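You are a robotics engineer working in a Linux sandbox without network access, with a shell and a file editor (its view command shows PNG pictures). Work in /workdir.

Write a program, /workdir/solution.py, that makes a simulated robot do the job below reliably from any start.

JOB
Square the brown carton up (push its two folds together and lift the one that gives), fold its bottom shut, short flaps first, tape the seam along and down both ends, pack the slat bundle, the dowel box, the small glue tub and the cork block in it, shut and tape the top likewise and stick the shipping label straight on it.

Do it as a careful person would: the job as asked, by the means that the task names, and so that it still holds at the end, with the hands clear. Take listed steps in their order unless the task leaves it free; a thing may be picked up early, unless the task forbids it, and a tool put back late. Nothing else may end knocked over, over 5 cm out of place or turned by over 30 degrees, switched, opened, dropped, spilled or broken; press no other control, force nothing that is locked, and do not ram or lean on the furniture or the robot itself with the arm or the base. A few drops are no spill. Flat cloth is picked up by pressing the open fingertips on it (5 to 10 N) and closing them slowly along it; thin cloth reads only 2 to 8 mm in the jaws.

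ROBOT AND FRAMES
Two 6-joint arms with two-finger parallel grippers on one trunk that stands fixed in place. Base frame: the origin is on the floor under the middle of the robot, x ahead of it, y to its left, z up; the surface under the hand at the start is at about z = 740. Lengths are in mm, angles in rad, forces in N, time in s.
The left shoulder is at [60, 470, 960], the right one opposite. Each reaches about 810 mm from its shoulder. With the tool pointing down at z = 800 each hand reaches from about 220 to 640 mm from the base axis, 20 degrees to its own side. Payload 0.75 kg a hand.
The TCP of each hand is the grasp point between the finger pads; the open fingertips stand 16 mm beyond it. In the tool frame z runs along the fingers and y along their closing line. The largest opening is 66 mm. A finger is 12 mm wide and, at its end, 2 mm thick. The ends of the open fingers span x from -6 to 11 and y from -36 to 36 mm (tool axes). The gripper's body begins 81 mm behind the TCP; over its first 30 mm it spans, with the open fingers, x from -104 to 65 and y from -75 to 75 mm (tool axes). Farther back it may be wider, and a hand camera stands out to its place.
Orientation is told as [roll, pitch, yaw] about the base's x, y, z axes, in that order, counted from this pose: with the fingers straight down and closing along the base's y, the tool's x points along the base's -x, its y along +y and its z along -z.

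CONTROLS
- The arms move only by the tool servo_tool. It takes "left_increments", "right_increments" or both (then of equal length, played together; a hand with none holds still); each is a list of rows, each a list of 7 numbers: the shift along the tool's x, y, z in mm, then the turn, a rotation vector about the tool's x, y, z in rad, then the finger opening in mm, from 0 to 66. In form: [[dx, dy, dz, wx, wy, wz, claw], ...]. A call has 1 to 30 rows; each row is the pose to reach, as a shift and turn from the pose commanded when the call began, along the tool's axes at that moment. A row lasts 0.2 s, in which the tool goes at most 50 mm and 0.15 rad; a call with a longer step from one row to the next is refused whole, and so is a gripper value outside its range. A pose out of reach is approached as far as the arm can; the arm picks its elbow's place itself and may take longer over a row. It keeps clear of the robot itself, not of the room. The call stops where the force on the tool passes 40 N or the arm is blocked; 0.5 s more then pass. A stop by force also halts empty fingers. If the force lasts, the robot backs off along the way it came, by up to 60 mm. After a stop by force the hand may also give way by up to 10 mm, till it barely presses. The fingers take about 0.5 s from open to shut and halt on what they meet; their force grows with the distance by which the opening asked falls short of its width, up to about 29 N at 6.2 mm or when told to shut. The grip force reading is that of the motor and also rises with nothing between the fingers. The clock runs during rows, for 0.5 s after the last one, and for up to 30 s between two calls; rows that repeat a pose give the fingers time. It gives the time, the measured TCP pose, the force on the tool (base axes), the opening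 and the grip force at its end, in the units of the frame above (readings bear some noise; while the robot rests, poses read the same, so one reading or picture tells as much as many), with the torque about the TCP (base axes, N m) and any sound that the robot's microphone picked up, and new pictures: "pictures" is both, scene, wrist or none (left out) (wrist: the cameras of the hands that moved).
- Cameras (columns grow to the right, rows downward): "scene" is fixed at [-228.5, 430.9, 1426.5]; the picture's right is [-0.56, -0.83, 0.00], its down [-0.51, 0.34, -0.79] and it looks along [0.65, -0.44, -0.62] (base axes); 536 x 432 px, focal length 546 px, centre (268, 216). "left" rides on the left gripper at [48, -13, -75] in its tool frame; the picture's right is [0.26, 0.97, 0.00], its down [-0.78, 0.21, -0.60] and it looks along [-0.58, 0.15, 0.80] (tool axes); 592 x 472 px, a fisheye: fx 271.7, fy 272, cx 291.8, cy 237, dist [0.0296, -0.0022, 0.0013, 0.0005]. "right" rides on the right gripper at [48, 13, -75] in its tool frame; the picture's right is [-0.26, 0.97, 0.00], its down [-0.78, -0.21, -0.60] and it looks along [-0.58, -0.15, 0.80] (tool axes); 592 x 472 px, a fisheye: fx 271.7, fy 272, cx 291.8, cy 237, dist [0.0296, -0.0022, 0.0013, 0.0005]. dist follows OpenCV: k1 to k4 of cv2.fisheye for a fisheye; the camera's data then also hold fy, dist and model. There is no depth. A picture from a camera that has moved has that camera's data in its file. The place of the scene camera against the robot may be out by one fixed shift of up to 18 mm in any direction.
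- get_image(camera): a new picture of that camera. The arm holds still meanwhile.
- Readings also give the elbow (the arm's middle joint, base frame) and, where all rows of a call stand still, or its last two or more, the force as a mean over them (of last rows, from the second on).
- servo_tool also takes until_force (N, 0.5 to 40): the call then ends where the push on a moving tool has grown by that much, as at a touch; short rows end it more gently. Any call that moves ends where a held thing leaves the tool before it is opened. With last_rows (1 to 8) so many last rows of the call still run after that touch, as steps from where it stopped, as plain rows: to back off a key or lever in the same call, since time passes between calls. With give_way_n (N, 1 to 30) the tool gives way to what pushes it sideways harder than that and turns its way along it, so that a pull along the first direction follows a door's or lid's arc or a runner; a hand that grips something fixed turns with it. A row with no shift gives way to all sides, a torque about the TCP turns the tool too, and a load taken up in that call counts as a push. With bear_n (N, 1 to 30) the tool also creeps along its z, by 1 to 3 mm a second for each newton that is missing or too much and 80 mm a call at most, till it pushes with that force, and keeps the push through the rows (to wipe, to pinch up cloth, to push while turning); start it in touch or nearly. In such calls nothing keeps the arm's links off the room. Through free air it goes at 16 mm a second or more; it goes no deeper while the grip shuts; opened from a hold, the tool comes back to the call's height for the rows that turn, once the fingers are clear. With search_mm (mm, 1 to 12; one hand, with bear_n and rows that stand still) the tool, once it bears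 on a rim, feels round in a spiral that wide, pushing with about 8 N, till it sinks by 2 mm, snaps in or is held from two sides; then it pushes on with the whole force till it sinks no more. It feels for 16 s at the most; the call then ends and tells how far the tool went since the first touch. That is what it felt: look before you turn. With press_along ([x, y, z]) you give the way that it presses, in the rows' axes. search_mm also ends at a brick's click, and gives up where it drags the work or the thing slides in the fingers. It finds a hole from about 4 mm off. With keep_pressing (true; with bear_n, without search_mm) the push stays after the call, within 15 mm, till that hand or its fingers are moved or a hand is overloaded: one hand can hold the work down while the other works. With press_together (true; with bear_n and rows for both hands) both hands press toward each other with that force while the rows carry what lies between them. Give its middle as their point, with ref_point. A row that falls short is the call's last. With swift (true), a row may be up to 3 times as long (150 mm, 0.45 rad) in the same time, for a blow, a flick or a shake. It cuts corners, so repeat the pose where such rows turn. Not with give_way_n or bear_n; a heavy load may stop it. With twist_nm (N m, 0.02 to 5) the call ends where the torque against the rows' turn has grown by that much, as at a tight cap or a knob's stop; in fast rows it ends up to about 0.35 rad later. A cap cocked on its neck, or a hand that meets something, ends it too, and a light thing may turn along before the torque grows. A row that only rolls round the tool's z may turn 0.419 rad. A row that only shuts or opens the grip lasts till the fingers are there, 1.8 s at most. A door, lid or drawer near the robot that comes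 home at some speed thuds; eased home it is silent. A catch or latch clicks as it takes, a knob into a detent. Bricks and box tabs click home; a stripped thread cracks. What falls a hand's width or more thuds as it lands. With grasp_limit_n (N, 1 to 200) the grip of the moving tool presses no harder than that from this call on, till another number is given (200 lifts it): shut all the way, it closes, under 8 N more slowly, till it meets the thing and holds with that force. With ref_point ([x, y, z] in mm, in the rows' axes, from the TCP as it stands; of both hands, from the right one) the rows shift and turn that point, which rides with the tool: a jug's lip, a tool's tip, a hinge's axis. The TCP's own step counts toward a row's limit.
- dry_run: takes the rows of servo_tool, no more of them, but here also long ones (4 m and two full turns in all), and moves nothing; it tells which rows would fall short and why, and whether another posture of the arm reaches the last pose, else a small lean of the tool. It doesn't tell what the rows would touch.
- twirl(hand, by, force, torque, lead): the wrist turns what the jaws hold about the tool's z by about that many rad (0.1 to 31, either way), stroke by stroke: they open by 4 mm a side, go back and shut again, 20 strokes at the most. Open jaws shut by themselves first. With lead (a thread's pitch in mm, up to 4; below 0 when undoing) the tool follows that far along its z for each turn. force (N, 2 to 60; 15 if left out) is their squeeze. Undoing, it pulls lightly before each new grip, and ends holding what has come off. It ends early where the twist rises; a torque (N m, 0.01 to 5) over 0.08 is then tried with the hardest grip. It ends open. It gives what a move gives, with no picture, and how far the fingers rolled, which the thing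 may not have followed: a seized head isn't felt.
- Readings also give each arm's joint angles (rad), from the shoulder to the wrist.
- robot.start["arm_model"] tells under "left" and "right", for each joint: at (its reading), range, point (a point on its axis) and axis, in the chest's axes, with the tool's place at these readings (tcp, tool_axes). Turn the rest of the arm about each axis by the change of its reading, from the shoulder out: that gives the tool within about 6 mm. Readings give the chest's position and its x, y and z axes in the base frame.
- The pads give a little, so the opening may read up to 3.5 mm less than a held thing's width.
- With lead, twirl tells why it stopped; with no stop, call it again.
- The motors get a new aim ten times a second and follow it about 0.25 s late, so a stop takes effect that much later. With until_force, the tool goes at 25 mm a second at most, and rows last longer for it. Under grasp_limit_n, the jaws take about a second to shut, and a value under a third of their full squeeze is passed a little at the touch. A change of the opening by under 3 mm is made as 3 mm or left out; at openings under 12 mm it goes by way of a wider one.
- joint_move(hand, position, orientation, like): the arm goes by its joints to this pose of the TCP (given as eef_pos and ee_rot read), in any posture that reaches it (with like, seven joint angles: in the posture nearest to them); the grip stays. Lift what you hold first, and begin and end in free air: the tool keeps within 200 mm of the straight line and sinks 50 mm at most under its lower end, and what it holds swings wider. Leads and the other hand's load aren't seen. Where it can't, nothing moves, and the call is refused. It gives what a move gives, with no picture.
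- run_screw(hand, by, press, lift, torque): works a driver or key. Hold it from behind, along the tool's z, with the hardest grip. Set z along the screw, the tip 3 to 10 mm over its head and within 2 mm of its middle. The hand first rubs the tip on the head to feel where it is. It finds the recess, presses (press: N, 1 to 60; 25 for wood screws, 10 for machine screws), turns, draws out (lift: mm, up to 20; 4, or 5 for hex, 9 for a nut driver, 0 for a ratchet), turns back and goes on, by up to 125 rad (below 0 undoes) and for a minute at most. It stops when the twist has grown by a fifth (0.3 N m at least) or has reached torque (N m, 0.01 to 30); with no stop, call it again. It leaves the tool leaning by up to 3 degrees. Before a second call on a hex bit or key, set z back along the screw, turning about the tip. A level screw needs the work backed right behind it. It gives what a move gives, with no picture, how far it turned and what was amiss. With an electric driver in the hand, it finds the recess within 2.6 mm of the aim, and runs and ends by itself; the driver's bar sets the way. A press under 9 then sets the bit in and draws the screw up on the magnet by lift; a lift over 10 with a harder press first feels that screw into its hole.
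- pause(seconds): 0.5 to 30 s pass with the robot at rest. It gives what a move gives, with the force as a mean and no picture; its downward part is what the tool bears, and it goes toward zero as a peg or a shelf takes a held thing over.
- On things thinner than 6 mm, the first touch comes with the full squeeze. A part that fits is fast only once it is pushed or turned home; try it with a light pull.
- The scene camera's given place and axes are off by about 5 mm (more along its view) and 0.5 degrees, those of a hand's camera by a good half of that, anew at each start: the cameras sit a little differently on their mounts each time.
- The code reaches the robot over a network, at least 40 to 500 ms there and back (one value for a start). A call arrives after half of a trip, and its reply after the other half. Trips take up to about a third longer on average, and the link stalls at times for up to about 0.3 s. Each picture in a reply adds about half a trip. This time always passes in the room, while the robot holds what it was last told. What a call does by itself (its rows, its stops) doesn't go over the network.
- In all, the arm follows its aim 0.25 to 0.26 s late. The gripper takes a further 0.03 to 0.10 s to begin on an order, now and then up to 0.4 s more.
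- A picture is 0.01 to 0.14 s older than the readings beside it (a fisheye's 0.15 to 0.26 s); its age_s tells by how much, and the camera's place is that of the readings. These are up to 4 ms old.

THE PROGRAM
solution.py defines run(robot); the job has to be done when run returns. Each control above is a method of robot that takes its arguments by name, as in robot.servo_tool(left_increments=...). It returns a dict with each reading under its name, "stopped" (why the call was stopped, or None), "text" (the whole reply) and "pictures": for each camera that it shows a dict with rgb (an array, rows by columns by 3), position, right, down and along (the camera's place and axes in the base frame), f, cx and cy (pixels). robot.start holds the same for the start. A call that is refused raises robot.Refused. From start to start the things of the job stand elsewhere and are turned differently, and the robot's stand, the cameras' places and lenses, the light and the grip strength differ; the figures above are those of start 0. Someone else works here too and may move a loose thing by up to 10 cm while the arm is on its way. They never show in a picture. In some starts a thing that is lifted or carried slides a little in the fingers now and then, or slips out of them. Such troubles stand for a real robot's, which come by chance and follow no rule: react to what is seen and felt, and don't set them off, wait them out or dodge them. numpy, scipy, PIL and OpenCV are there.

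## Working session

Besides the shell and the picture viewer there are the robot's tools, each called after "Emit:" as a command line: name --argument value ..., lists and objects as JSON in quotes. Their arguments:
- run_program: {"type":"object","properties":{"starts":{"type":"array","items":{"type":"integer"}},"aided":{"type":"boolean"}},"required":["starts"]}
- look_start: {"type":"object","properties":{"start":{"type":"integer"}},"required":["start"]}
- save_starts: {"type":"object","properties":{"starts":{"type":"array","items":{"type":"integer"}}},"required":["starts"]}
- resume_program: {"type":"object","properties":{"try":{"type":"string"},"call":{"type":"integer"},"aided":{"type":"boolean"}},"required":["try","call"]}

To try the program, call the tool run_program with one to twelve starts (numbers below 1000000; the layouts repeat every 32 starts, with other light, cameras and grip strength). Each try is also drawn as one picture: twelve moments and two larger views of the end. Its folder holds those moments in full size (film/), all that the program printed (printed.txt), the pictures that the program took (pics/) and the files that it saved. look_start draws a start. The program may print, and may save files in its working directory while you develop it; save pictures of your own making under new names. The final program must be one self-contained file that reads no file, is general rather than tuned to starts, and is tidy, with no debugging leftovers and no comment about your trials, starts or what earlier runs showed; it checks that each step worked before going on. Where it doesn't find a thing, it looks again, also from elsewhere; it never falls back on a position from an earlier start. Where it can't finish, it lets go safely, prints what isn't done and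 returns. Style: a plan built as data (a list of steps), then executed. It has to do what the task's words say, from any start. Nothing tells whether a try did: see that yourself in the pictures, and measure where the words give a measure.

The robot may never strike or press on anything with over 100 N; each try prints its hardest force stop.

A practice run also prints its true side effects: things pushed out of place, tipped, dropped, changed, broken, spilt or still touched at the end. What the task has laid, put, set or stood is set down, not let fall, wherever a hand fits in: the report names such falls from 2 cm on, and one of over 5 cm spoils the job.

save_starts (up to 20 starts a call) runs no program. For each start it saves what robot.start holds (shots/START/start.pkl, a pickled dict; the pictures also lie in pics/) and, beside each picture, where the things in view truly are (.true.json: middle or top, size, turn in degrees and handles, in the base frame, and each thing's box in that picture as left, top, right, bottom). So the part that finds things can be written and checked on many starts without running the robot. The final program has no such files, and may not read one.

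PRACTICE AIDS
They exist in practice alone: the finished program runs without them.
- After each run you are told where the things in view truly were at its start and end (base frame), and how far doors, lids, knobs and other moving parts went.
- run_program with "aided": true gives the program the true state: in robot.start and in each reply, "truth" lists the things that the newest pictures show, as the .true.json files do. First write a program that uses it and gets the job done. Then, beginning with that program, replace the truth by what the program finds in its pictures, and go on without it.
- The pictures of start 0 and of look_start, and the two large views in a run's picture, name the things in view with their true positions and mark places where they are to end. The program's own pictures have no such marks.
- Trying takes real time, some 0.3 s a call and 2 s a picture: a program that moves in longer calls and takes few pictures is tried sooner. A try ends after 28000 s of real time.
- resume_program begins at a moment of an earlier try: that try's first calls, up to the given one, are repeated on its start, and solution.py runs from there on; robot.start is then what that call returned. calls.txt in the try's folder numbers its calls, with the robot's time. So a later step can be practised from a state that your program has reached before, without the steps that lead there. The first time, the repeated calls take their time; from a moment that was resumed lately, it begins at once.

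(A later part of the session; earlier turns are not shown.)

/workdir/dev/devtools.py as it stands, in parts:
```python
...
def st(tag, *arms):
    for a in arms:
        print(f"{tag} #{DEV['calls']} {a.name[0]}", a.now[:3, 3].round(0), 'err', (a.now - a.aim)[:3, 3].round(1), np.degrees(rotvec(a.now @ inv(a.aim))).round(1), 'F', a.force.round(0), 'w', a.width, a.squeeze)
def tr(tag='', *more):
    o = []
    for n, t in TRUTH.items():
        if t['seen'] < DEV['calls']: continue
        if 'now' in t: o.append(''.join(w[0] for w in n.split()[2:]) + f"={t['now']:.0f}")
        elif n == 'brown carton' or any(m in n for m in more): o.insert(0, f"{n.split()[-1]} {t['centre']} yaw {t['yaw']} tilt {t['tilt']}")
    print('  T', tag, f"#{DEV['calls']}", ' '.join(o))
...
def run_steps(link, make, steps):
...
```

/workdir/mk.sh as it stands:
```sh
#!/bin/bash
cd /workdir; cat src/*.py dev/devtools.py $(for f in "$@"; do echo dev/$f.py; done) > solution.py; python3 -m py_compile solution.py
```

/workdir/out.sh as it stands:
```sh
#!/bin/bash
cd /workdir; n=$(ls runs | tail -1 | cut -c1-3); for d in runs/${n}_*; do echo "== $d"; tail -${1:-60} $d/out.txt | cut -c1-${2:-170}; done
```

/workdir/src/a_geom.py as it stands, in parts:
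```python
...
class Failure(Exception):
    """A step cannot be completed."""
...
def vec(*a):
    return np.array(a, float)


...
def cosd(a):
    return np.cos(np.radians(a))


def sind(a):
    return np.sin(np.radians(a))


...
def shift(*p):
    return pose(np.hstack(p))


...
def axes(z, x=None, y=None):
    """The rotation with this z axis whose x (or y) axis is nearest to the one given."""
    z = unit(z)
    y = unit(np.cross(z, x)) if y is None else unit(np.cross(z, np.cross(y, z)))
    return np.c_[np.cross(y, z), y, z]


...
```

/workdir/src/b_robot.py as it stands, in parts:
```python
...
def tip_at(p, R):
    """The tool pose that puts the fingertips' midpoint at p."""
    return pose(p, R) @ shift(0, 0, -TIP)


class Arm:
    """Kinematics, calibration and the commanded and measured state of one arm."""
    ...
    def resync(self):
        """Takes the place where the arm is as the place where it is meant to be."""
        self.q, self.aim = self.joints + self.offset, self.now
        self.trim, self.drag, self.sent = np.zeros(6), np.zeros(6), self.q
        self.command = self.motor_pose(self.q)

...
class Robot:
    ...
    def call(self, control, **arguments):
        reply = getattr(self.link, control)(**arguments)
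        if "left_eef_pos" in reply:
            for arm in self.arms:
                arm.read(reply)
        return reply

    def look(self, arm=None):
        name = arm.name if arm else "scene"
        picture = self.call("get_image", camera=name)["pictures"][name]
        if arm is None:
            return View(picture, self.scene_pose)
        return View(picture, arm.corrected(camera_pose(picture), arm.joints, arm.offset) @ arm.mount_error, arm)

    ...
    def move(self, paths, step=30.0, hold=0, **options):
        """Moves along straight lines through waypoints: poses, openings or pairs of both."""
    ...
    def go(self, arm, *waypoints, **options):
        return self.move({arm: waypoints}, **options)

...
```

View /workdir/v/a.png

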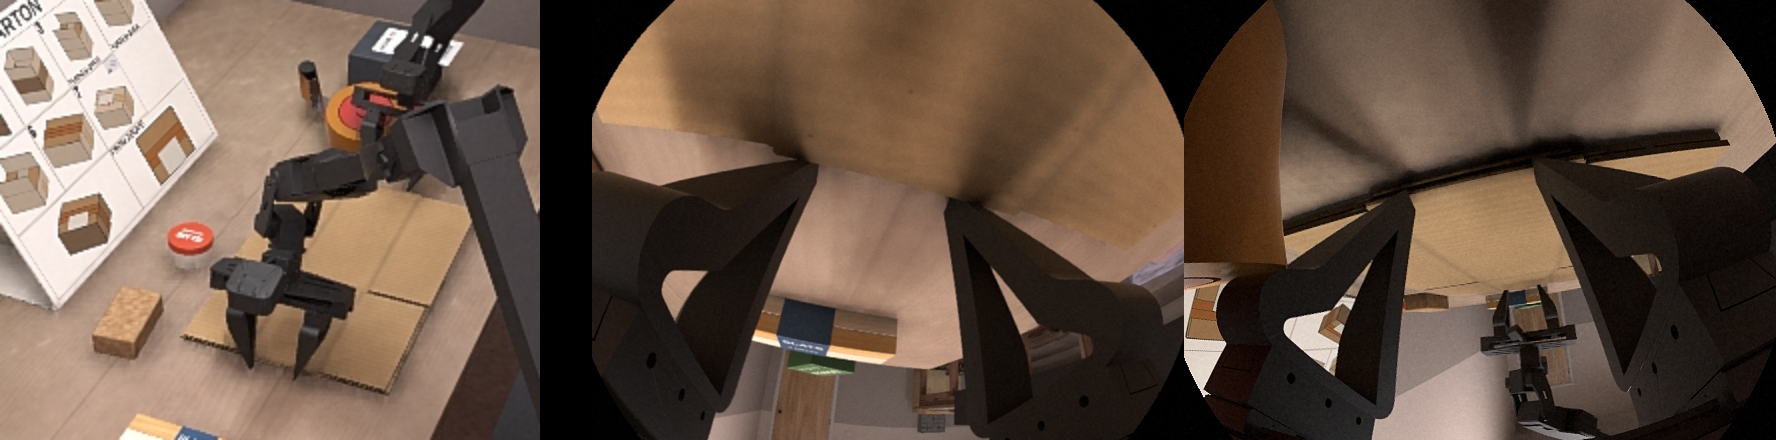

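```bash
cd /workdir; sed -i 's/        self.command = self.motor_pose(self.q)/        self.command = self.reading/' src/b_robot.py; cat > dev/x1.py <<'EOF'
def square(j):
    b = j.bot; L, R = b.arms
    RR = lambda t: axes(vec(0, sind(t), -cosd(t)), x=vec(0, -1, -1))
    RL = axes(vec(0, 0.3, -1), x=-Y)
    b.move({L: [(tip_at(vec(433, 215, 850), RL), 50), tip_at(vec(433, 208, 755), RL)], R: [(tip_at(vec(430, -205, 880), RR(12)), 50), tip_at(vec(430, -200, 760), RR(12))]}, hold=2)
    b.move({L: [tip_at(vec(433, 206, 743), RL), tip_at(vec(433, 190, 743), RL)], R: [tip_at(vec(430, -198, 744), RR(12)), tip_at(vec(430, -177, 744), RR(12))]}, step=4, hold=2)
    st('c', L, R); b.look(R); tr()
    c = vec(430, -35, 744)
    for a in (5, 10, 25, 45, 70, 90):
        b.go(R, tip_at(c + (142 - a / 8) * vec(0, -cosd(a), sind(a)), RR(12 + a / 2)), step=8, hold=1); st(a, R); b.look(); tr(a)
def release(j):
    b = j.bot; L, R = b.arms
    b.go(R, shift(0, -100, 0) @ R.aim, step=10); b.look(); tr()
    b.call('pause', seconds=10); b.look(); tr()
def run(link): run_steps(link, Job, [cal, square, release])
EOF
./mk.sh x0 x1
```

```text
(no output)
```

Emit:
resume_program --try "008_start15" --call 30 --aided true

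```text
start 15: the program ran to its end; ended at 84 s after 19 calls; force stops 0; side effects: pk carton left is still touched; picture: runs/009_start15/film.png
truly, at the start (base frame, mm): brown carton middle [433.0, 75.0, 742.0], turned -90.0 degrees; slat bundle middle [451.0, 364.0, 755.0], turned -178.0 degrees; brown carton inside top [393.0, 75.0, 818.0], turned -90.0 degrees; dowel box middle [431.0, 476.0, 757.0], turned 71.0 degrees; small glue tub middle [609.0, 54.0, 757.0], turned 3.0 degrees; cork block middle [610.0, 206.0, 754.0], turned 98.0 degrees; shipping label middle [493.0, -445.0, 815.0], turned -90.0 degrees; brown carton back bottom flap middle [349.0, -75.0, 751.0], turned to 0.0 degrees (shut 90.0, open 0.0); brown carton back wall middle [433.0, -75.0, 751.0], turned to 178.0 degrees (shut 90.0, open 0.0); brown carton left wall middle [433.0, 110.0, 748.0], turned to 2.0 degrees (shut 90.0, open 0.0); brown carton left top flap middle [513.0, 110.0, 748.0], turned to 0.0 degrees (shut 90.0, open 0.0); brown carton left bottom flap middle [353.0, 110.0, 748.0], turned to 0.0 degrees (shut 90.0, open 0.0); brown carton front bottom flap middle [349.0, 75.0, 742.0], turned to 0.0 degrees (shut 90.0, open 0.0); brown carton back top flap middle [517.0, -75.0, 751.0], turned to 0.0 degrees (shut 90.0, open 0.0); brown carton front top flap middle [517.0, 75.0, 742.0], turned to 0.0 degrees (shut 90.0, open 0.0); red tape gun middle [462.0, -291.0, 769.0], turned 10.0 degrees
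truly, at the end (base frame, mm): brown carton middle [461.0, 123.0, 758.0], turned -86.0 degrees; slat bundle middle [451.0, 364.0, 755.0], turned -178.0 degrees; brown carton inside top [418.0, 130.0, 833.0], turned -86.0 degrees; dowel box middle [431.0, 476.0, 757.0], turned 71.0 degrees; small glue tub middle [609.0, 54.0, 757.0], turned 3.0 degrees; cork block middle [610.0, 206.0, 754.0], turned 98.0 degrees; shipping label middle [493.0, -445.0, 815.0], turned -90.0 degrees; brown carton left wall middle [458.0, 158.0, 760.0], turned to 2.0 degrees (shut 90.0, open 0.0); brown carton left top flap middle [538.0, 164.0, 765.0], turned to -2.6 degrees (shut 90.0, open 0.0); brown carton left bottom flap middle [379.0, 152.0, 758.0], turned to -1.2 degrees (shut 90.0, open 0.0); red tape gun middle [462.0, -291.0, 769.0], turned 10.0 degrees; brown carton front top flap middle [544.0, 129.0, 763.0], turned to 3.1 degrees (shut 90.0, open 0.0); brown carton front bottom flap middle [377.0, 116.0, 756.0], turned to 1.7 degrees (shut 90.0, open 0.0); brown carton right wall middle [474.0, -60.0, 786.0], turned to 2.0 degrees (shut 90.0, open 0.0); brown carton right bottom flap middle [394.0, -66.0, 783.0], turned to -0.0 degrees (shut 90.0, open 0.0); brown carton right top flap middle [553.0, -54.0, 789.0], turned to -0.0 degrees (shut 90.0, open 0.0)
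truly, parts that move: brown carton back bottom flap turns from 90 (shut) to 0 (open) degrees: 0 at the start, 0 to 0 on the way, 0 at the end; brown carton back wall turns from 90 (shut) to 0 (open) degrees: 178 at the start, 178 to 178 on the way, 178 at the end; brown carton left wall turns from 90 (shut) to 0 (open) degrees: 2 at the start, 2 to 2.1 on the way, 2 at the end; brown carton left top flap turns from 90 (shut) to 0 (open) degrees: 0 at the start, -2.6 to 0 on the way, -2.6 at the end; brown carton left bottom flap turns from 90 (shut) to 0 (open) degrees: 0 at the start, -1.3 to 0 on the way, -1.2 at the end; brown carton front bottom flap turns from 90 (shut) to 0 (open) degrees: 0 at the start, 0 to 1.7 on the way, 1.7 at the end; brown carton back top flap turns from 90 (shut) to 0 (open) degrees: 0 at the start, 0 to 0 on the way, 0 at the end; brown carton front top flap turns from 90 (shut) to 0 (open) degrees: 0 at the start, 0 to 3.1 on the way, 3.1 at the end
```

```bash
cd /workdir; ./out.sh 58
```

```text
== runs/009_start15
restored 008_start15/ck_53.2_372.pkl cal 0.0
c #32 l [437. 197. 760.] err [ 3.7 12.   1.7] [1.1 0.5 1.2] F [-10.  14.   9.] w 49.7 0.0
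c #32 r [ 431. -186.  759.] err [ 1.4 -6.  -0.5] [-0.6 -0.  -0.2] F [-7. -9.  4.] w 50.1 0.5
  T  #33 carton [432.0, 85.0, 742.0] yaw -89.0 tilt 0 lbf=0 lw=2 ltf=0 bbf=0 bw=178 rtf=-0 rw=2 rbf=-0
5 #34 r [ 432. -187.  768.] err [ 1.9 -6.9 -4.2] [-0.7  0.2 -0.2] F [ 6.  2. -4.] w 49.9 0.1
  T 5 #35 carton [432.0, 85.0, 744.0] yaw -89.0 tilt 1 lbf=0 lw=2 ltf=0 bbf=0 bw=178 rtf=-0 rw=2 rbf=-0
10 #36 r [ 433. -186.  781.] err [ 2.5 -8.2 -2.8] [-0.5  0.3 -0.4] F [ 8.  1. -4.] w 49.9 0.0
  T 10 #37 carton [432.0, 85.0, 748.0] yaw -89.0 tilt 3 lbf=0 lw=2 ltf=0 bbf=0 bw=178 rtf=-0 rw=2 rbf=-0
25 #38 r [ 437. -185.  812.] err [  7.4 -17.3  -5.6] [-1.1  0.1 -0.6] F [ 6. -4. -2.] w 49.9 0.0
  T 25 #39 carton [434.0, 86.0, 758.0] yaw -89.0 tilt 8 lbf=0 lw=2 ltf=0 bw=178 ftf=0 rtf=-0 rw=2 rbf=-0
45 #40 r [ 449. -174.  849.] err [ 19.1 -33.8  -4.6] [-1.6 -0.4 -2.5] F [ -1. -15.   0.] w 49.9 0.1
  T 45 #41 carton [441.0, 94.0, 769.0] yaw -87.0 tilt 14 lbf=0 lw=2 ltf=0 fbf=0 bw=178 ftf=0 rtf=-0 rw=2 rbf=-0
70 #42 r [ 469. -144.  879.] err [ 39.1 -51.3  -1.5] [-1.6 -1.6 -5.1] F [ -6. -30.  12.] w 49.7 0.2
  T 70 #43 carton [456.0, 120.0, 779.0] yaw -86.0 tilt 20 lbf=0 lw=2 ltf=0 fbf=0 bw=178 ftf=0 rtf=-0 rw=2 rbf=-0
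  ! 44 stopped in row 4 (right hand): the arm was blocked (hand on something outside); the commanded pose is now the measured one ['stopped in row 4 (right hand): the arm
90 #44 r [ 477. -138.  876.] err [0. 0. 0.] [0. 0. 0.] F [ 7.  3. -3.] w 49.9 0.0
  T 90 #45 carton [461.0, 128.0, 778.0] yaw -86.0 tilt 19 lbf=0 lw=2 ltf=0 fbf=0 bw=178 ftf=0 rtf=-0 rw=2 rbf=-0
CK square call 45 t=71
  T  #47 carton [461.0, 123.0, 758.0] yaw -86.0 tilt 8 lbf=-1 lw=2 ltf=-3 fbf=2 ftf=3 rtf=-0 rw=2 rbf=-0
  T  #49 carton [461.0, 123.0, 758.0] yaw -86.0 tilt 8 lbf=-1 lw=2 ltf=-3 fbf=2 ftf=3 rtf=-0 rw=2 rbf=-0
CK release call 49 t=84
```

```bash
cd /workdir
cat > dev/x1.py <<'EOF'
def square(j):
    b = j.bot; L, R = b.arms
    RR = lambda t: axes(vec(0, sind(t), -cosd(t)), x=-X)
    RL = RR(-45)
    b.move({L: [(tip_at(vec(433, 235, 850), RL), 0), tip_at(vec(433, 228, 755), RL)], R: [(tip_at(vec(433, -205, 880), RR(15)), 0), tip_at(vec(433, -200, 760), RR(15))]}, hold=2)
    b.move({L: [tip_at(vec(433, 226, 741), RL)] * 2, R: [tip_at(vec(433, -198, 746), RR(15)), tip_at(vec(433, -152, 746), RR(15))]}, step=6, hold=2)
    st('c', L, R); b.look(L); tr()
    for y in (-140, -130, -120):
        b.go(R, tip_at(vec(433, y, 747), RR(15)), step=4, hold=3); st(y, L, R); b.look(R); tr(y)
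    for z in (755, 765, 780):
        b.go(R, tip_at(vec(433, y, z), RR(15)), step=4, hold=3); st(z, L, R); b.look(R); tr(z)
    if TRUTH['brown carton right wall']['now'] < 5: b.look(L); raise Failure('no')
    c = vec(433, 10, 744)
    for a in (25, 45, 70, 90):
        b.go(R, tip_at(c + (138 - a / 8) * vec(0, -cosd(a), sind(a)), RR(15 + a / 2)), step=8, hold=1); st(a, R); b.look(); tr(a)
def release(j):
    b = j.bot; L, R = b.arms
    b.go(R, shift(0, -100, 0) @ R.aim, step=10); b.look(); tr()
    b.call('pause', seconds=10); b.look(); tr()
def run(link): run_steps(link, Job, [cal, square, release])
EOF
./mk.sh x0 x1
```

```text
(no output)
```

Emit:
resume_program --try "008_start15" --call 30 --aided true

```text
start 15: the program ran to its end; ended at 72 s after 16 calls; force stops 1, the hardest at 40 N; side effects: pk slats is still touched; picture: runs/010_start15/film.png
truly, at the start (base frame, mm): brown carton middle [433.0, 75.0, 742.0], turned -90.0 degrees; slat bundle middle [451.0, 364.0, 755.0], turned -178.0 degrees; brown carton inside top [393.0, 75.0, 818.0], turned -90.0 degrees; dowel box middle [431.0, 476.0, 757.0], turned 71.0 degrees; small glue tub middle [609.0, 54.0, 757.0], turned 3.0 degrees; cork block middle [610.0, 206.0, 754.0], turned 98.0 degrees; shipping label middle [493.0, -445.0, 815.0], turned -90.0 degrees; brown carton back bottom flap middle [349.0, -75.0, 751.0], turned to 0.0 degrees (shut 90.0, open 0.0); brown carton back wall middle [433.0, -75.0, 751.0], turned to 178.0 degrees (shut 90.0, open 0.0); brown carton left wall middle [433.0, 110.0, 748.0], turned to 2.0 degrees (shut 90.0, open 0.0); brown carton left top flap middle [513.0, 110.0, 748.0], turned to 0.0 degrees (shut 90.0, open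 0.0); brown carton left bottom flap middle [353.0, 110.0, 748.0], turned to 0.0 degrees (shut 90.0, open 0.0); brown carton front bottom flap middle [349.0, 75.0, 742.0], turned to 0.0 degrees (shut 90.0, open 0.0); brown carton back top flap middle [517.0, -75.0, 751.0], turned to 0.0 degrees (shut 90.0, open 0.0); brown carton front top flap middle [517.0, 75.0, 742.0], turned to 0.0 degrees (shut 90.0, open 0.0); red tape gun middle [462.0, -291.0, 769.0], turned 10.0 degrees
truly, at the end (base frame, mm): brown carton middle [432.0, 87.0, 742.0], turned -89.0 degrees; slat bundle middle [459.0, 360.0, 755.0], turned -178.0 degrees; brown carton inside top [393.0, 86.0, 818.0], turned -89.0 degrees; dowel box middle [431.0, 476.0, 757.0], turned 71.0 degrees; small glue tub middle [609.0, 54.0, 757.0], turned 3.0 degrees; cork block middle [610.0, 206.0, 754.0], turned 98.0 degrees; shipping label middle [493.0, -445.0, 815.0], turned -90.0 degrees; brown carton back wall middle [434.0, -63.0, 751.0], turned to 178.0 degrees (shut 90.0, open 0.0); brown carton back top flap middle [518.0, -62.0, 751.0], turned to 0.0 degrees (shut 90.0, open 0.0); brown carton back bottom flap middle [350.0, -64.0, 751.0], turned to 0.0 degrees (shut 90.0, open 0.0); brown carton left wall middle [432.0, 122.0, 748.0], turned to 2.0 degrees (shut 90.0, open 0.0); brown carton left top flap middle [512.0, 123.0, 748.0], turned to 0.0 degrees (shut 90.0, open 0.0); brown carton left bottom flap middle [352.0, 121.0, 748.0], turned to 0.0 degrees (shut 90.0, open 0.0); red tape gun middle [462.0, -291.0, 769.0], turned 10.0 degrees; brown carton front top flap middle [516.0, 87.0, 742.0], turned to 0.0 degrees (shut 90.0, open 0.0); brown carton front bottom flap middle [348.0, 86.0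, 742.0], turned to 0.0 degrees (shut 90.0, open 0.0)
truly, parts that move: brown carton back bottom flap turns from 90 (shut) to 0 (open) degrees: 0 at the start, 0 to 0 on the way, 0 at the end; brown carton back wall turns from 90 (shut) to 0 (open) degrees: 178 at the start, 178 to 178 on the way, 178 at the end; brown carton left wall turns from 90 (shut) to 0 (open) degrees: 2 at the start, 2 to 2 on the way, 2 at the end; brown carton left top flap turns from 90 (shut) to 0 (open) degrees: 0 at the start, 0 to 0 on the way, 0 at the end; brown carton left bottom flap turns from 90 (shut) to 0 (open) degrees: 0 at the start, 0 to 0 on the way, 0 at the end; brown carton front bottom flap turns from 90 (shut) to 0 (open) degrees: 0 at the start, 0 to 0 on the way, 0 at the end; brown carton back top flap turns from 90 (shut) to 0 (open) degrees: 0 at the start, 0 to 0 on the way, 0 at the end; brown carton front top flap turns from 90 (shut) to 0 (open) degrees: 0 at the start, 0 to 0 on the way, 0 at the end
```

```bash
cd /workdir; ./out.sh 58
```

```text
== runs/010_start15
restored 008_start15/ck_53.2_372.pkl cal 0.0
  ! 32 stopped in row 5 (left hand): the force on the tool passed its limit at 40 N (the readings are from after the stop); the commanded pose is now the measured one ['s
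c #32 l [441. 237. 774.] err [0. 0. 0.] [0. 0. 0.] F [ 3. -0.  2.] w 0.0 0.0
c #32 r [ 433. -199.  760.] err [0. 0. 0.] [0. 0. 0.] F [ 4.  3. -2.] w 0.0 25.3
  T  #33 carton [433.0, 75.0, 742.0] yaw -90.0 tilt 0 lbf=0 lw=2 rbf=-0 rw=2 ltf=0 bbf=0 bw=178 btf=0
-140 #34 l [441. 237. 775.] err [-0.5 -0.5  0.4] [-0.1  0.1 -0.2] F [ 0. -1.  1.] w 0.0 0.1
-140 #34 r [ 440. -144.  773.] err [ 6.5  0.1 10.7] [ 0.4 -1.  -0.1] F [-5. -5.  2.] w 0.0 25.5
  T -140 #35 carton [432.0, 87.0, 742.0] yaw -89.0 tilt 0 lbf=0 lw=2 ltf=0 bbf=0 fbf=0 bw=178 btf=0 ftf=0
-130 #36 l [441. 237. 775.] err [-0.5 -0.4  0.4] [-0.1  0.1 -0.2] F [-0.  0.  1.] w 0.0 0.1
-130 #36 r [ 439. -135.  774.] err [ 6.1 -1.  11.6] [ 0.4 -1.1 -0.2] F [-6. -6.  2.] w 0.0 25.2
  T -130 #37 carton [432.0, 87.0, 742.0] yaw -89.0 tilt 0 lbf=0 lw=2 ltf=0 bbf=0 fbf=0 bw=178 btf=0 ftf=0
-120 #38 l [441. 237. 775.] err [-0.5 -0.3  0.4] [-0.1  0.1 -0.2] F [ 0. -0.  1.] w 0.0 0.0
-120 #38 r [ 439. -125.  773.] err [ 5.9 -0.5 10.5] [ 0.3 -1.2 -0.1] F [-6. -4.  2.] w 0.0 25.3
  T -120 #39 carton [432.0, 87.0, 742.0] yaw -89.0 tilt 0 lbf=0 lw=2 ltf=0 bbf=0 fbf=0 bw=178 btf=0 ftf=0
755 #40 l [441. 237. 775.] err [-0.5 -0.3  0.4] [-0.1  0.1 -0.2] F [-1. -1.  2.] w 0.0 0.0
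755 #40 r [ 438. -124.  780.] err [ 5.2  0.3 10. ] [ 0.5 -1.  -0.2] F [-0. -0. -4.] w 0.0 24.9
  T 755 #41 carton [432.0, 87.0, 742.0] yaw -89.0 tilt 0 lbf=0 lw=2 ltf=0 bbf=0 fbf=0 bw=178 btf=0 ftf=0
765 #42 l [441. 237. 775.] err [-0.5 -0.3  0.4] [-0.1  0.1 -0.2] F [0. 0. 2.] w 0.0 0.0
765 #42 r [ 438. -124.  791.] err [ 4.8  0.2 10.3] [ 0.5 -0.9 -0.2] F [ 2.  0. -5.] w 0.0 24.8
  T 765 #43 carton [432.0, 87.0, 742.0] yaw -89.0 tilt 0 lbf=0 lw=2 ltf=0 bbf=0 fbf=0 bw=178 btf=0 ftf=0
780 #44 l [441. 237. 775.] err [-0.5 -0.3  0.4] [-0.1  0.1 -0.2] F [ 0. -1.  1.] w 0.0 0.1
780 #44 r [ 439. -124.  806.] err [ 5.6  0.2 10.3] [ 0.4 -1.1 -0.4] F [ 0.  1. -4.] w 0.0 25.0
  T 780 #45 carton [432.0, 87.0, 742.0] yaw -89.0 tilt 0 lbf=0 lw=2 ltf=0 bbf=0 fbf=0 bw=178 btf=0 ftf=0
Traceback (most recent call last):
  File "solution.py", line 530, in run_steps
    DEV['step'] = s.__name__; s(job); checkpoint(job, s.__name__)
                              ~^^^^^
  File "solution.py", line 561, in square
    if TRUTH['brown carton right wall']['now'] < 5: b.look(L); raise Failure('no')
                                                               ^^^^^^^^^^^^^^^^^^^
<run_path>.Failure: no
```

```bash
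cd /workdir && ls && cat mk.sh out.sh && cat src/a_geom.py
```

```text
__pycache__
cal1.py
cal2.py
cal3.py
cal4.py
design.py
dev
id1.py
mk.sh
mont.py
o2.py
off.py
out.sh
pics
runs
shots
solution.py
src
start0
v
#!/bin/bash
cd /workdir; cat src/*.py dev/devtools.py $(for f in "$@"; do echo dev/$f.py; done) > solution.py; python3 -m py_compile solution.py
#!/bin/bash
cd /workdir; n=$(ls runs | tail -1 | cut -c1-3); for d in runs/${n}_*; do echo "== $d"; tail -${1:-60} $d/out.txt | cut -c1-${2:-170}; done
"""Squares up, tapes, packs, shuts and labels a carton with two arms.

Lengths are in mm and all poses are 4 x 4 matrices in the robot's base frame.
"""
import cv2
import numpy as np
from scipy.optimize import least_squares

X, Y, Z = np.eye(3)
DOWN = np.diag([-1.0, 1.0, -1.0])


class Failure(Exception):
    """A step cannot be completed."""


# ---------------------------------------------------------------- geometry

def vec(*a):
    return np.array(a, float)


def norm(v):
    return np.linalg.norm(v, axis=-1)


def unit(v):
    v = np.asarray(v, float)
    return v / np.maximum(norm(v), 1e-12)[..., None]


def wrap(a, period=2 * np.pi):
    return (a + period / 2) % period - period / 2


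def cosd(a):
    return np.cos(np.radians(a))


def sind(a):
    return np.sin(np.radians(a))


def from_rotvec(w):
    return cv2.Rodrigues(np.asarray(w, float))[0]


def rotvec(R):
    return cv2.Rodrigues(np.ascontiguousarray(R[:3, :3]))[0].ravel()


def rot(axis, degrees):
    return from_rotvec(unit(axis) * np.radians(degrees))


def pose(p=(0, 0, 0), R=np.eye(3)):
    T = np.eye(4)
    T[:3, :3], T[:3, 3] = R, p
    return T


def shift(*p):
    return pose(np.hstack(p))


def turn(axis, degrees, about=(0, 0, 0)):
    R = rot(axis, degrees)
    return pose(about - R @ about, R)


def nudge(x):
    """A small motion: three shifts in mm and three turns in degrees."""
    return pose(x[:3], from_rotvec(np.radians(x[3:6])))


def inv(T):
    return pose(-T[:3, :3].T @ T[:3, 3], T[:3, :3].T)


def apply(T, P):
    return np.asarray(P, float) @ T[:3, :3].T + T[:3, 3]


def blend(A, B, t):
    w = rotvec(A[:3, :3].T @ B[:3, :3])
    return pose(A[:3, 3] + t * (B[:3, 3] - A[:3, 3]), A[:3, :3] @ from_rotvec(w * t))


def gap(A, B):
    """Distance and angle (degrees) between two poses."""
    return norm(A[:3, 3] - B[:3, 3]), np.degrees(norm(rotvec(inv(A) @ B)))


def axes(z, x=None, y=None):
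    """The rotation with this z axis whose x (or y) axis is nearest to the one given."""
    z = unit(z)
    y = unit(np.cross(z, x)) if y is None else unit(np.cross(z, np.cross(y, z)))
    return np.c_[np.cross(y, z), y, z]


def heading(v):
    return np.degrees(np.arctan2(v[1], v[0]))


def planar(x, y, yaw, z=0.0):
    return pose((x, y, z), rot(Z, yaw))
```

```bash
cd /workdir && cat src/b_robot.py
```

```text
# ---------------------------------------------------------------- robot

TIP = 16.0


def tip_at(p, R):
    """The tool pose that puts the fingertips' midpoint at p."""
    return pose(p, R) @ shift(0, 0, -TIP)


class Arm:
    """Kinematics, calibration and the commanded and measured state of one arm."""

    JOINTS = [0, 1, 3, 4, 5, 6]
    SAG = vec(0, 0.15, 0.165, 0.7, 0.45, 3.0)  # degrees per N m
    FRICTION = vec(0.29, 0.15, 0.34, 0.11, 0.03, 0.22)  # degrees
    LOAD_FRICTION = vec(0, 0.075, 0.035, 0, 0.15, 0)  # degrees per N m

    def __init__(self, name, start):
        self.name, self.side = name, 1 if name == "left" else -1
        model = start["arm_model"][name]
        at, points, dirs, self.limits = (np.array(model[k], float)[self.JOINTS]
                                         for k in ("at", "point", "axis", "range"))
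        self.shoulder = points[1] + np.round(start["chest position"])
        upper = points[2] - points[1]
        self.upper, self.fore = norm(upper), norm(points[4] - points[2])
        self.hand = norm(model["tcp"] - points[4])
        self.crank = np.arctan2(upper @ np.cross(dirs[1], Z), upper[2]) - at[1]
        s = np.sign(dirs[0, 2])
        self.signs = vec(s, 1, 1, s, 1, s)
        self.offset = np.zeros(6)
        self.trim = np.zeros(6)
        self.read(start)
        self.mount = inv(self.reading) @ camera_pose(start["pictures"][name])
        self.mount_error = np.eye(4)
        self.load = (0.0, vec(0, 0, 0))
        self.opening = float(np.clip(self.width, 0, 66))
        self.resync()

    def read(self, reply):
        get = lambda key: np.array(reply[f"{self.name}_{key}"], float)
        roll, pitch, yaw = np.degrees(get("ee_rot"))
        self.reading = pose(get("eef_pos"), rot(Z, yaw) @ rot(Y, pitch) @ rot(X, roll) @ DOWN)
        self.joints = get("joint angles")[self.JOINTS]
        self.force, self.torque = get("contact_force"), get("ft_torque")
        self.width, self.squeeze = float(get("width")), float(get("gripper_force"))

    def resync(self):
        """Takes the place where the arm is as the place where it is meant to be."""
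        self.q, self.aim = self.joints + self.offset, self.now
        self.trim, self.drag, self.sent = np.zeros(6), np.zeros(6), self.q
        self.command = self.reading

    def motor_pose(self, q):
        """The pose to ask for so that, sagging and dragging, the joints come to q."""
        T, points, dirs = self.chain(q)
        masses = ((1, 0.8, 0.3 * points[1] + 0.7 * points[2]), (2, 0.73, 0.37 * points[2] + 0.63 * points[4]),
                  (5, 0.7, apply(T, (-10, 0, -110))), (5, self.load[0], apply(T, self.load[1])))
        weight = np.zeros(6)
        for last, kg, centre in masses:
            lever = (centre - points)[:last + 1]
            weight[:last + 1] += 0.00981 * kg * (lever[:, 0] * dirs[:last + 1, 1] - lever[:, 1] * dirs[:last + 1, 0])
        q = q + self.trim
        self.drag, self.sent = np.clip(self.drag + (q - self.sent) / 0.001, -1, 1), q
        friction = (self.FRICTION + self.LOAD_FRICTION * abs(weight)) * self.drag
        return self.fk(q - self.offset + np.radians(friction - self.SAG * weight))

    def corrected(self, reading, joints, offset):
        return self.fk(joints + offset) @ inv(self.fk(joints)) @ reading

    @property
    def now(self):
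        return self.corrected(self.reading, self.joints, self.offset)

    def chain(self, q):
        """The tool pose, a point on each joint's axis and these axes."""
        R, p, points, dirs = np.eye(3), self.shoulder, [], []
        links = (0 * Z, self.upper * vec(np.sin(self.crank), 0, np.cos(self.crank)),
                 0 * Z, self.fore * Z, 0 * Z, self.hand * Z)
        for angle, sign, about_z, link in zip(q * self.signs, self.signs, (1, 0, 0, 1, 0, 1), links):
            c, s = np.cos(angle), np.sin(angle)
            points.append(p)
            dirs.append(R[:, 1 + about_z] * sign)
            R = R @ (((c, -s, 0), (s, c, 0), (0, 0, 1)) if about_z else ((c, 0, s), (0, 1, 0), (-s, 0, c)))
            p = p + R @ link
        return pose(p, R), np.array(points), np.array(dirs)

    def fk(self, q):
        return self.chain(q)[0]

    def jacobian(self, q):
        T, points, dirs = self.chain(q)
        return T, np.r_[np.cross(dirs, T[:3, 3] - points).T, dirs.T]

    def slack(self, q):
        """How far (rad) the nearest joint is from its limit."""
        return min((q - self.offset - self.limits[:, 0]).min(), (self.limits[:, 1] - q + self.offset).min())

    def postures(self, T):
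        """All joint angles within the limits that reach this pose."""
        w = T[:3, 3] - T[:3, 2] * self.hand - self.shoulder
        c = (w @ w - self.upper ** 2 - self.fore ** 2) / (2 * self.upper * self.fore)
        if abs(c) > 1:
            return []
        bend, waist = np.arccos(c), np.arctan2(w[1], w[0])
        lean = np.arctan2(np.hypot(w[0], w[1]), w[2]) - np.arctan2(self.fore * np.sin(bend), self.upper + self.fore * c)
        M = (from_rotvec(Z * waist) @ from_rotvec(Y * (lean + bend))).T @ T[:3, :3]
        a, b, d = np.arctan2(M[1, 2], M[0, 2]), np.arccos(np.clip(M[2, 2], -1, 1)), np.arctan2(M[2, 1], -M[2, 0])
        found = [vec(waist, lean - self.crank, bend + self.crank, *wrist) * self.signs
                 for wrist in ((a, b, d), (wrap(a + np.pi), -b, wrap(d + np.pi)))]
        return [q for q in found if self.slack(q) > 0]

    def follow(self, T, q):
        """The joint angles for a pose close to that of q."""
        weights = vec(1, 1, 1, 200, 200, 200)
        for _ in range(30):
            at, J = self.jacobian(q)
            miss = np.r_[T[:3, 3] - at[:3, 3], rotvec(T[:3, :3] @ at[:3, :3].T)] * weights
            if norm(miss) < 0.2:
                break
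            J = J * weights[:, None]
            q = q + np.linalg.solve(J.T @ J + 30 * np.eye(6), J.T @ miss)
        if norm(miss) > 3 or self.slack(q) < 0:
            raise Failure(f"the {self.name} hand cannot reach {T[:3, 3].round()} {q.round(2)}")
        return q


class Robot:
    """Moves both arms to true poses and takes pictures whose cameras are placed truly."""

    def __init__(self, link):
        self.link = link
        self.left, self.right = Arm("left", link.start), Arm("right", link.start)
        self.arms = (self.left, self.right)
        self.scene_pose = camera_pose(link.start["pictures"]["scene"])

    def call(self, control, **arguments):
        reply = getattr(self.link, control)(**arguments)
        if "left_eef_pos" in reply:
            for arm in self.arms:
                arm.read(reply)
        return reply

    def look(self, arm=None):
        name = arm.name if arm else "scene"
        picture = self.call("get_image", camera=name)["pictures"][name]
        if arm is None:
            return View(picture, self.scene_pose)
        return View(picture, arm.corrected(camera_pose(picture), arm.joints, arm.offset) @ arm.mount_error, arm)

    def jump(self, arm, q):
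        """Moves through free air by an absolute order, after which the commanded pose is known exactly."""
        arm.trim = np.zeros(6)
        T = arm.motor_pose(q)
        R = T[:3, :3] @ DOWN
        angles = vec(np.arctan2(R[2, 1], R[2, 2]), -np.arcsin(R[2, 0]), np.arctan2(R[1, 0], R[0, 0]))
        self.call("joint_move", hand=arm.name, position=T[:3, 3].tolist(), orientation=angles.tolist(),
                  like=np.insert(q, 2, 0).tolist())
        arm.command, arm.q, arm.aim = T, q, arm.fk(q)

    def play(self, tracks, **options):
        """Runs rows of (joint angles, opening) for one or both arms; tells why it stopped, if it did."""
        count = max(len(rows) for rows in tracks.values())
        for first in range(0, count, 30):
            arguments, ends = dict(options), {}
            for arm, rows in tracks.items():
                rows = (rows + rows[-1:] * (count - len(rows)))[first:first + 30]
                commands = [arm.motor_pose(q) for q, _ in rows]
                steps = [inv(arm.command) @ T for T in commands]
                arguments[arm.name + "_increments"] = [[*S[:3, 3].tolist(), *rotvec(S).tolist(), float(row[1])]
                                                       for S, row in zip(steps, rows)]
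                ends[arm] = (commands[-1], *rows[-1])
            reply = self.call("servo_tool", **arguments)
            for arm, (arm.command, arm.q, arm.opening) in ends.items():
                arm.aim = arm.fk(arm.q)
                if reply["stopped"]:
                    arm.resync()
            if reply["stopped"]:
                return reply["stopped"]
        return None

    def move(self, paths, step=30.0, hold=0, **options):
        """Moves along straight lines through waypoints: poses, openings or pairs of both."""
        tracks = {arm: [] for arm in paths}
        state = {arm: (arm.aim, arm.q, arm.opening) for arm in paths}
        for waypoints in zip(*paths.values()):
            goals = {}
            for arm, w in zip(paths, waypoints):
                T, _, opening = state[arm]
                goals[arm] = w if isinstance(w, tuple) else (w, opening) if np.ndim(w) else (T, w)
            gaps = np.array([gap(state[arm][0], goals[arm][0]) for arm in paths])
            n = max(1, int(np.ceil((gaps / (step, min(6.0, step / 2))).max() - 0.05)))
            for arm, (goal, opening) in goals.items():
                T, q, _ = state[arm]
                for i in range(1, n + 1):
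                    q = arm.follow(blend(T, goal, i / n), q)
                    tracks[arm].append((q, opening))
                state[arm] = (goal, q, opening)
        return self.play({arm: rows + rows[-1:] * hold for arm, rows in tracks.items()}, **options)

    def go(self, arm, *waypoints, **options):
        return self.move({arm: waypoints}, **options)

    def swing(self, routes, hold=0, step=34.0):
        """Moves by the joints through lists of joint angles."""
        tracks = {}
        for arm, route in routes.items():
            rows, q = [], arm.q
            for goal in route:
                samples = [arm.fk(q + (goal - q) * t) for t in np.linspace(0, 1, 11)]
                worst = np.max([gap(a, b) for a, b in zip(samples, samples[1:])], axis=0) * 10
                n = int(max(worst[0] / step, worst[1] / 6.0, abs(goal - q).max() / 0.14)) + 1
                rows += [(q + (goal - q) * i / n, arm.opening) for i in range(1, n + 1)]
                q = goal
            tracks[arm] = rows + rows[-1:] * hold
        return self.play(tracks)

    def settle(self, *arms, within=1.5):
        """Trims the commands until the soft joints hold the tools where they are meant to be."""
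        for _ in range(4):
            off = [arm for arm in arms if max(gap(arm.now, arm.aim) / vec(1, 0.7)) > within]
            if not off:
                break
            for arm in off:
                miss = arm.q - arm.follow(arm.now, arm.q)
                arm.trim = np.clip(arm.trim + miss, -0.06, 0.06)
            self.play({arm: [(arm.q, arm.opening)] * 2 for arm in off})
```

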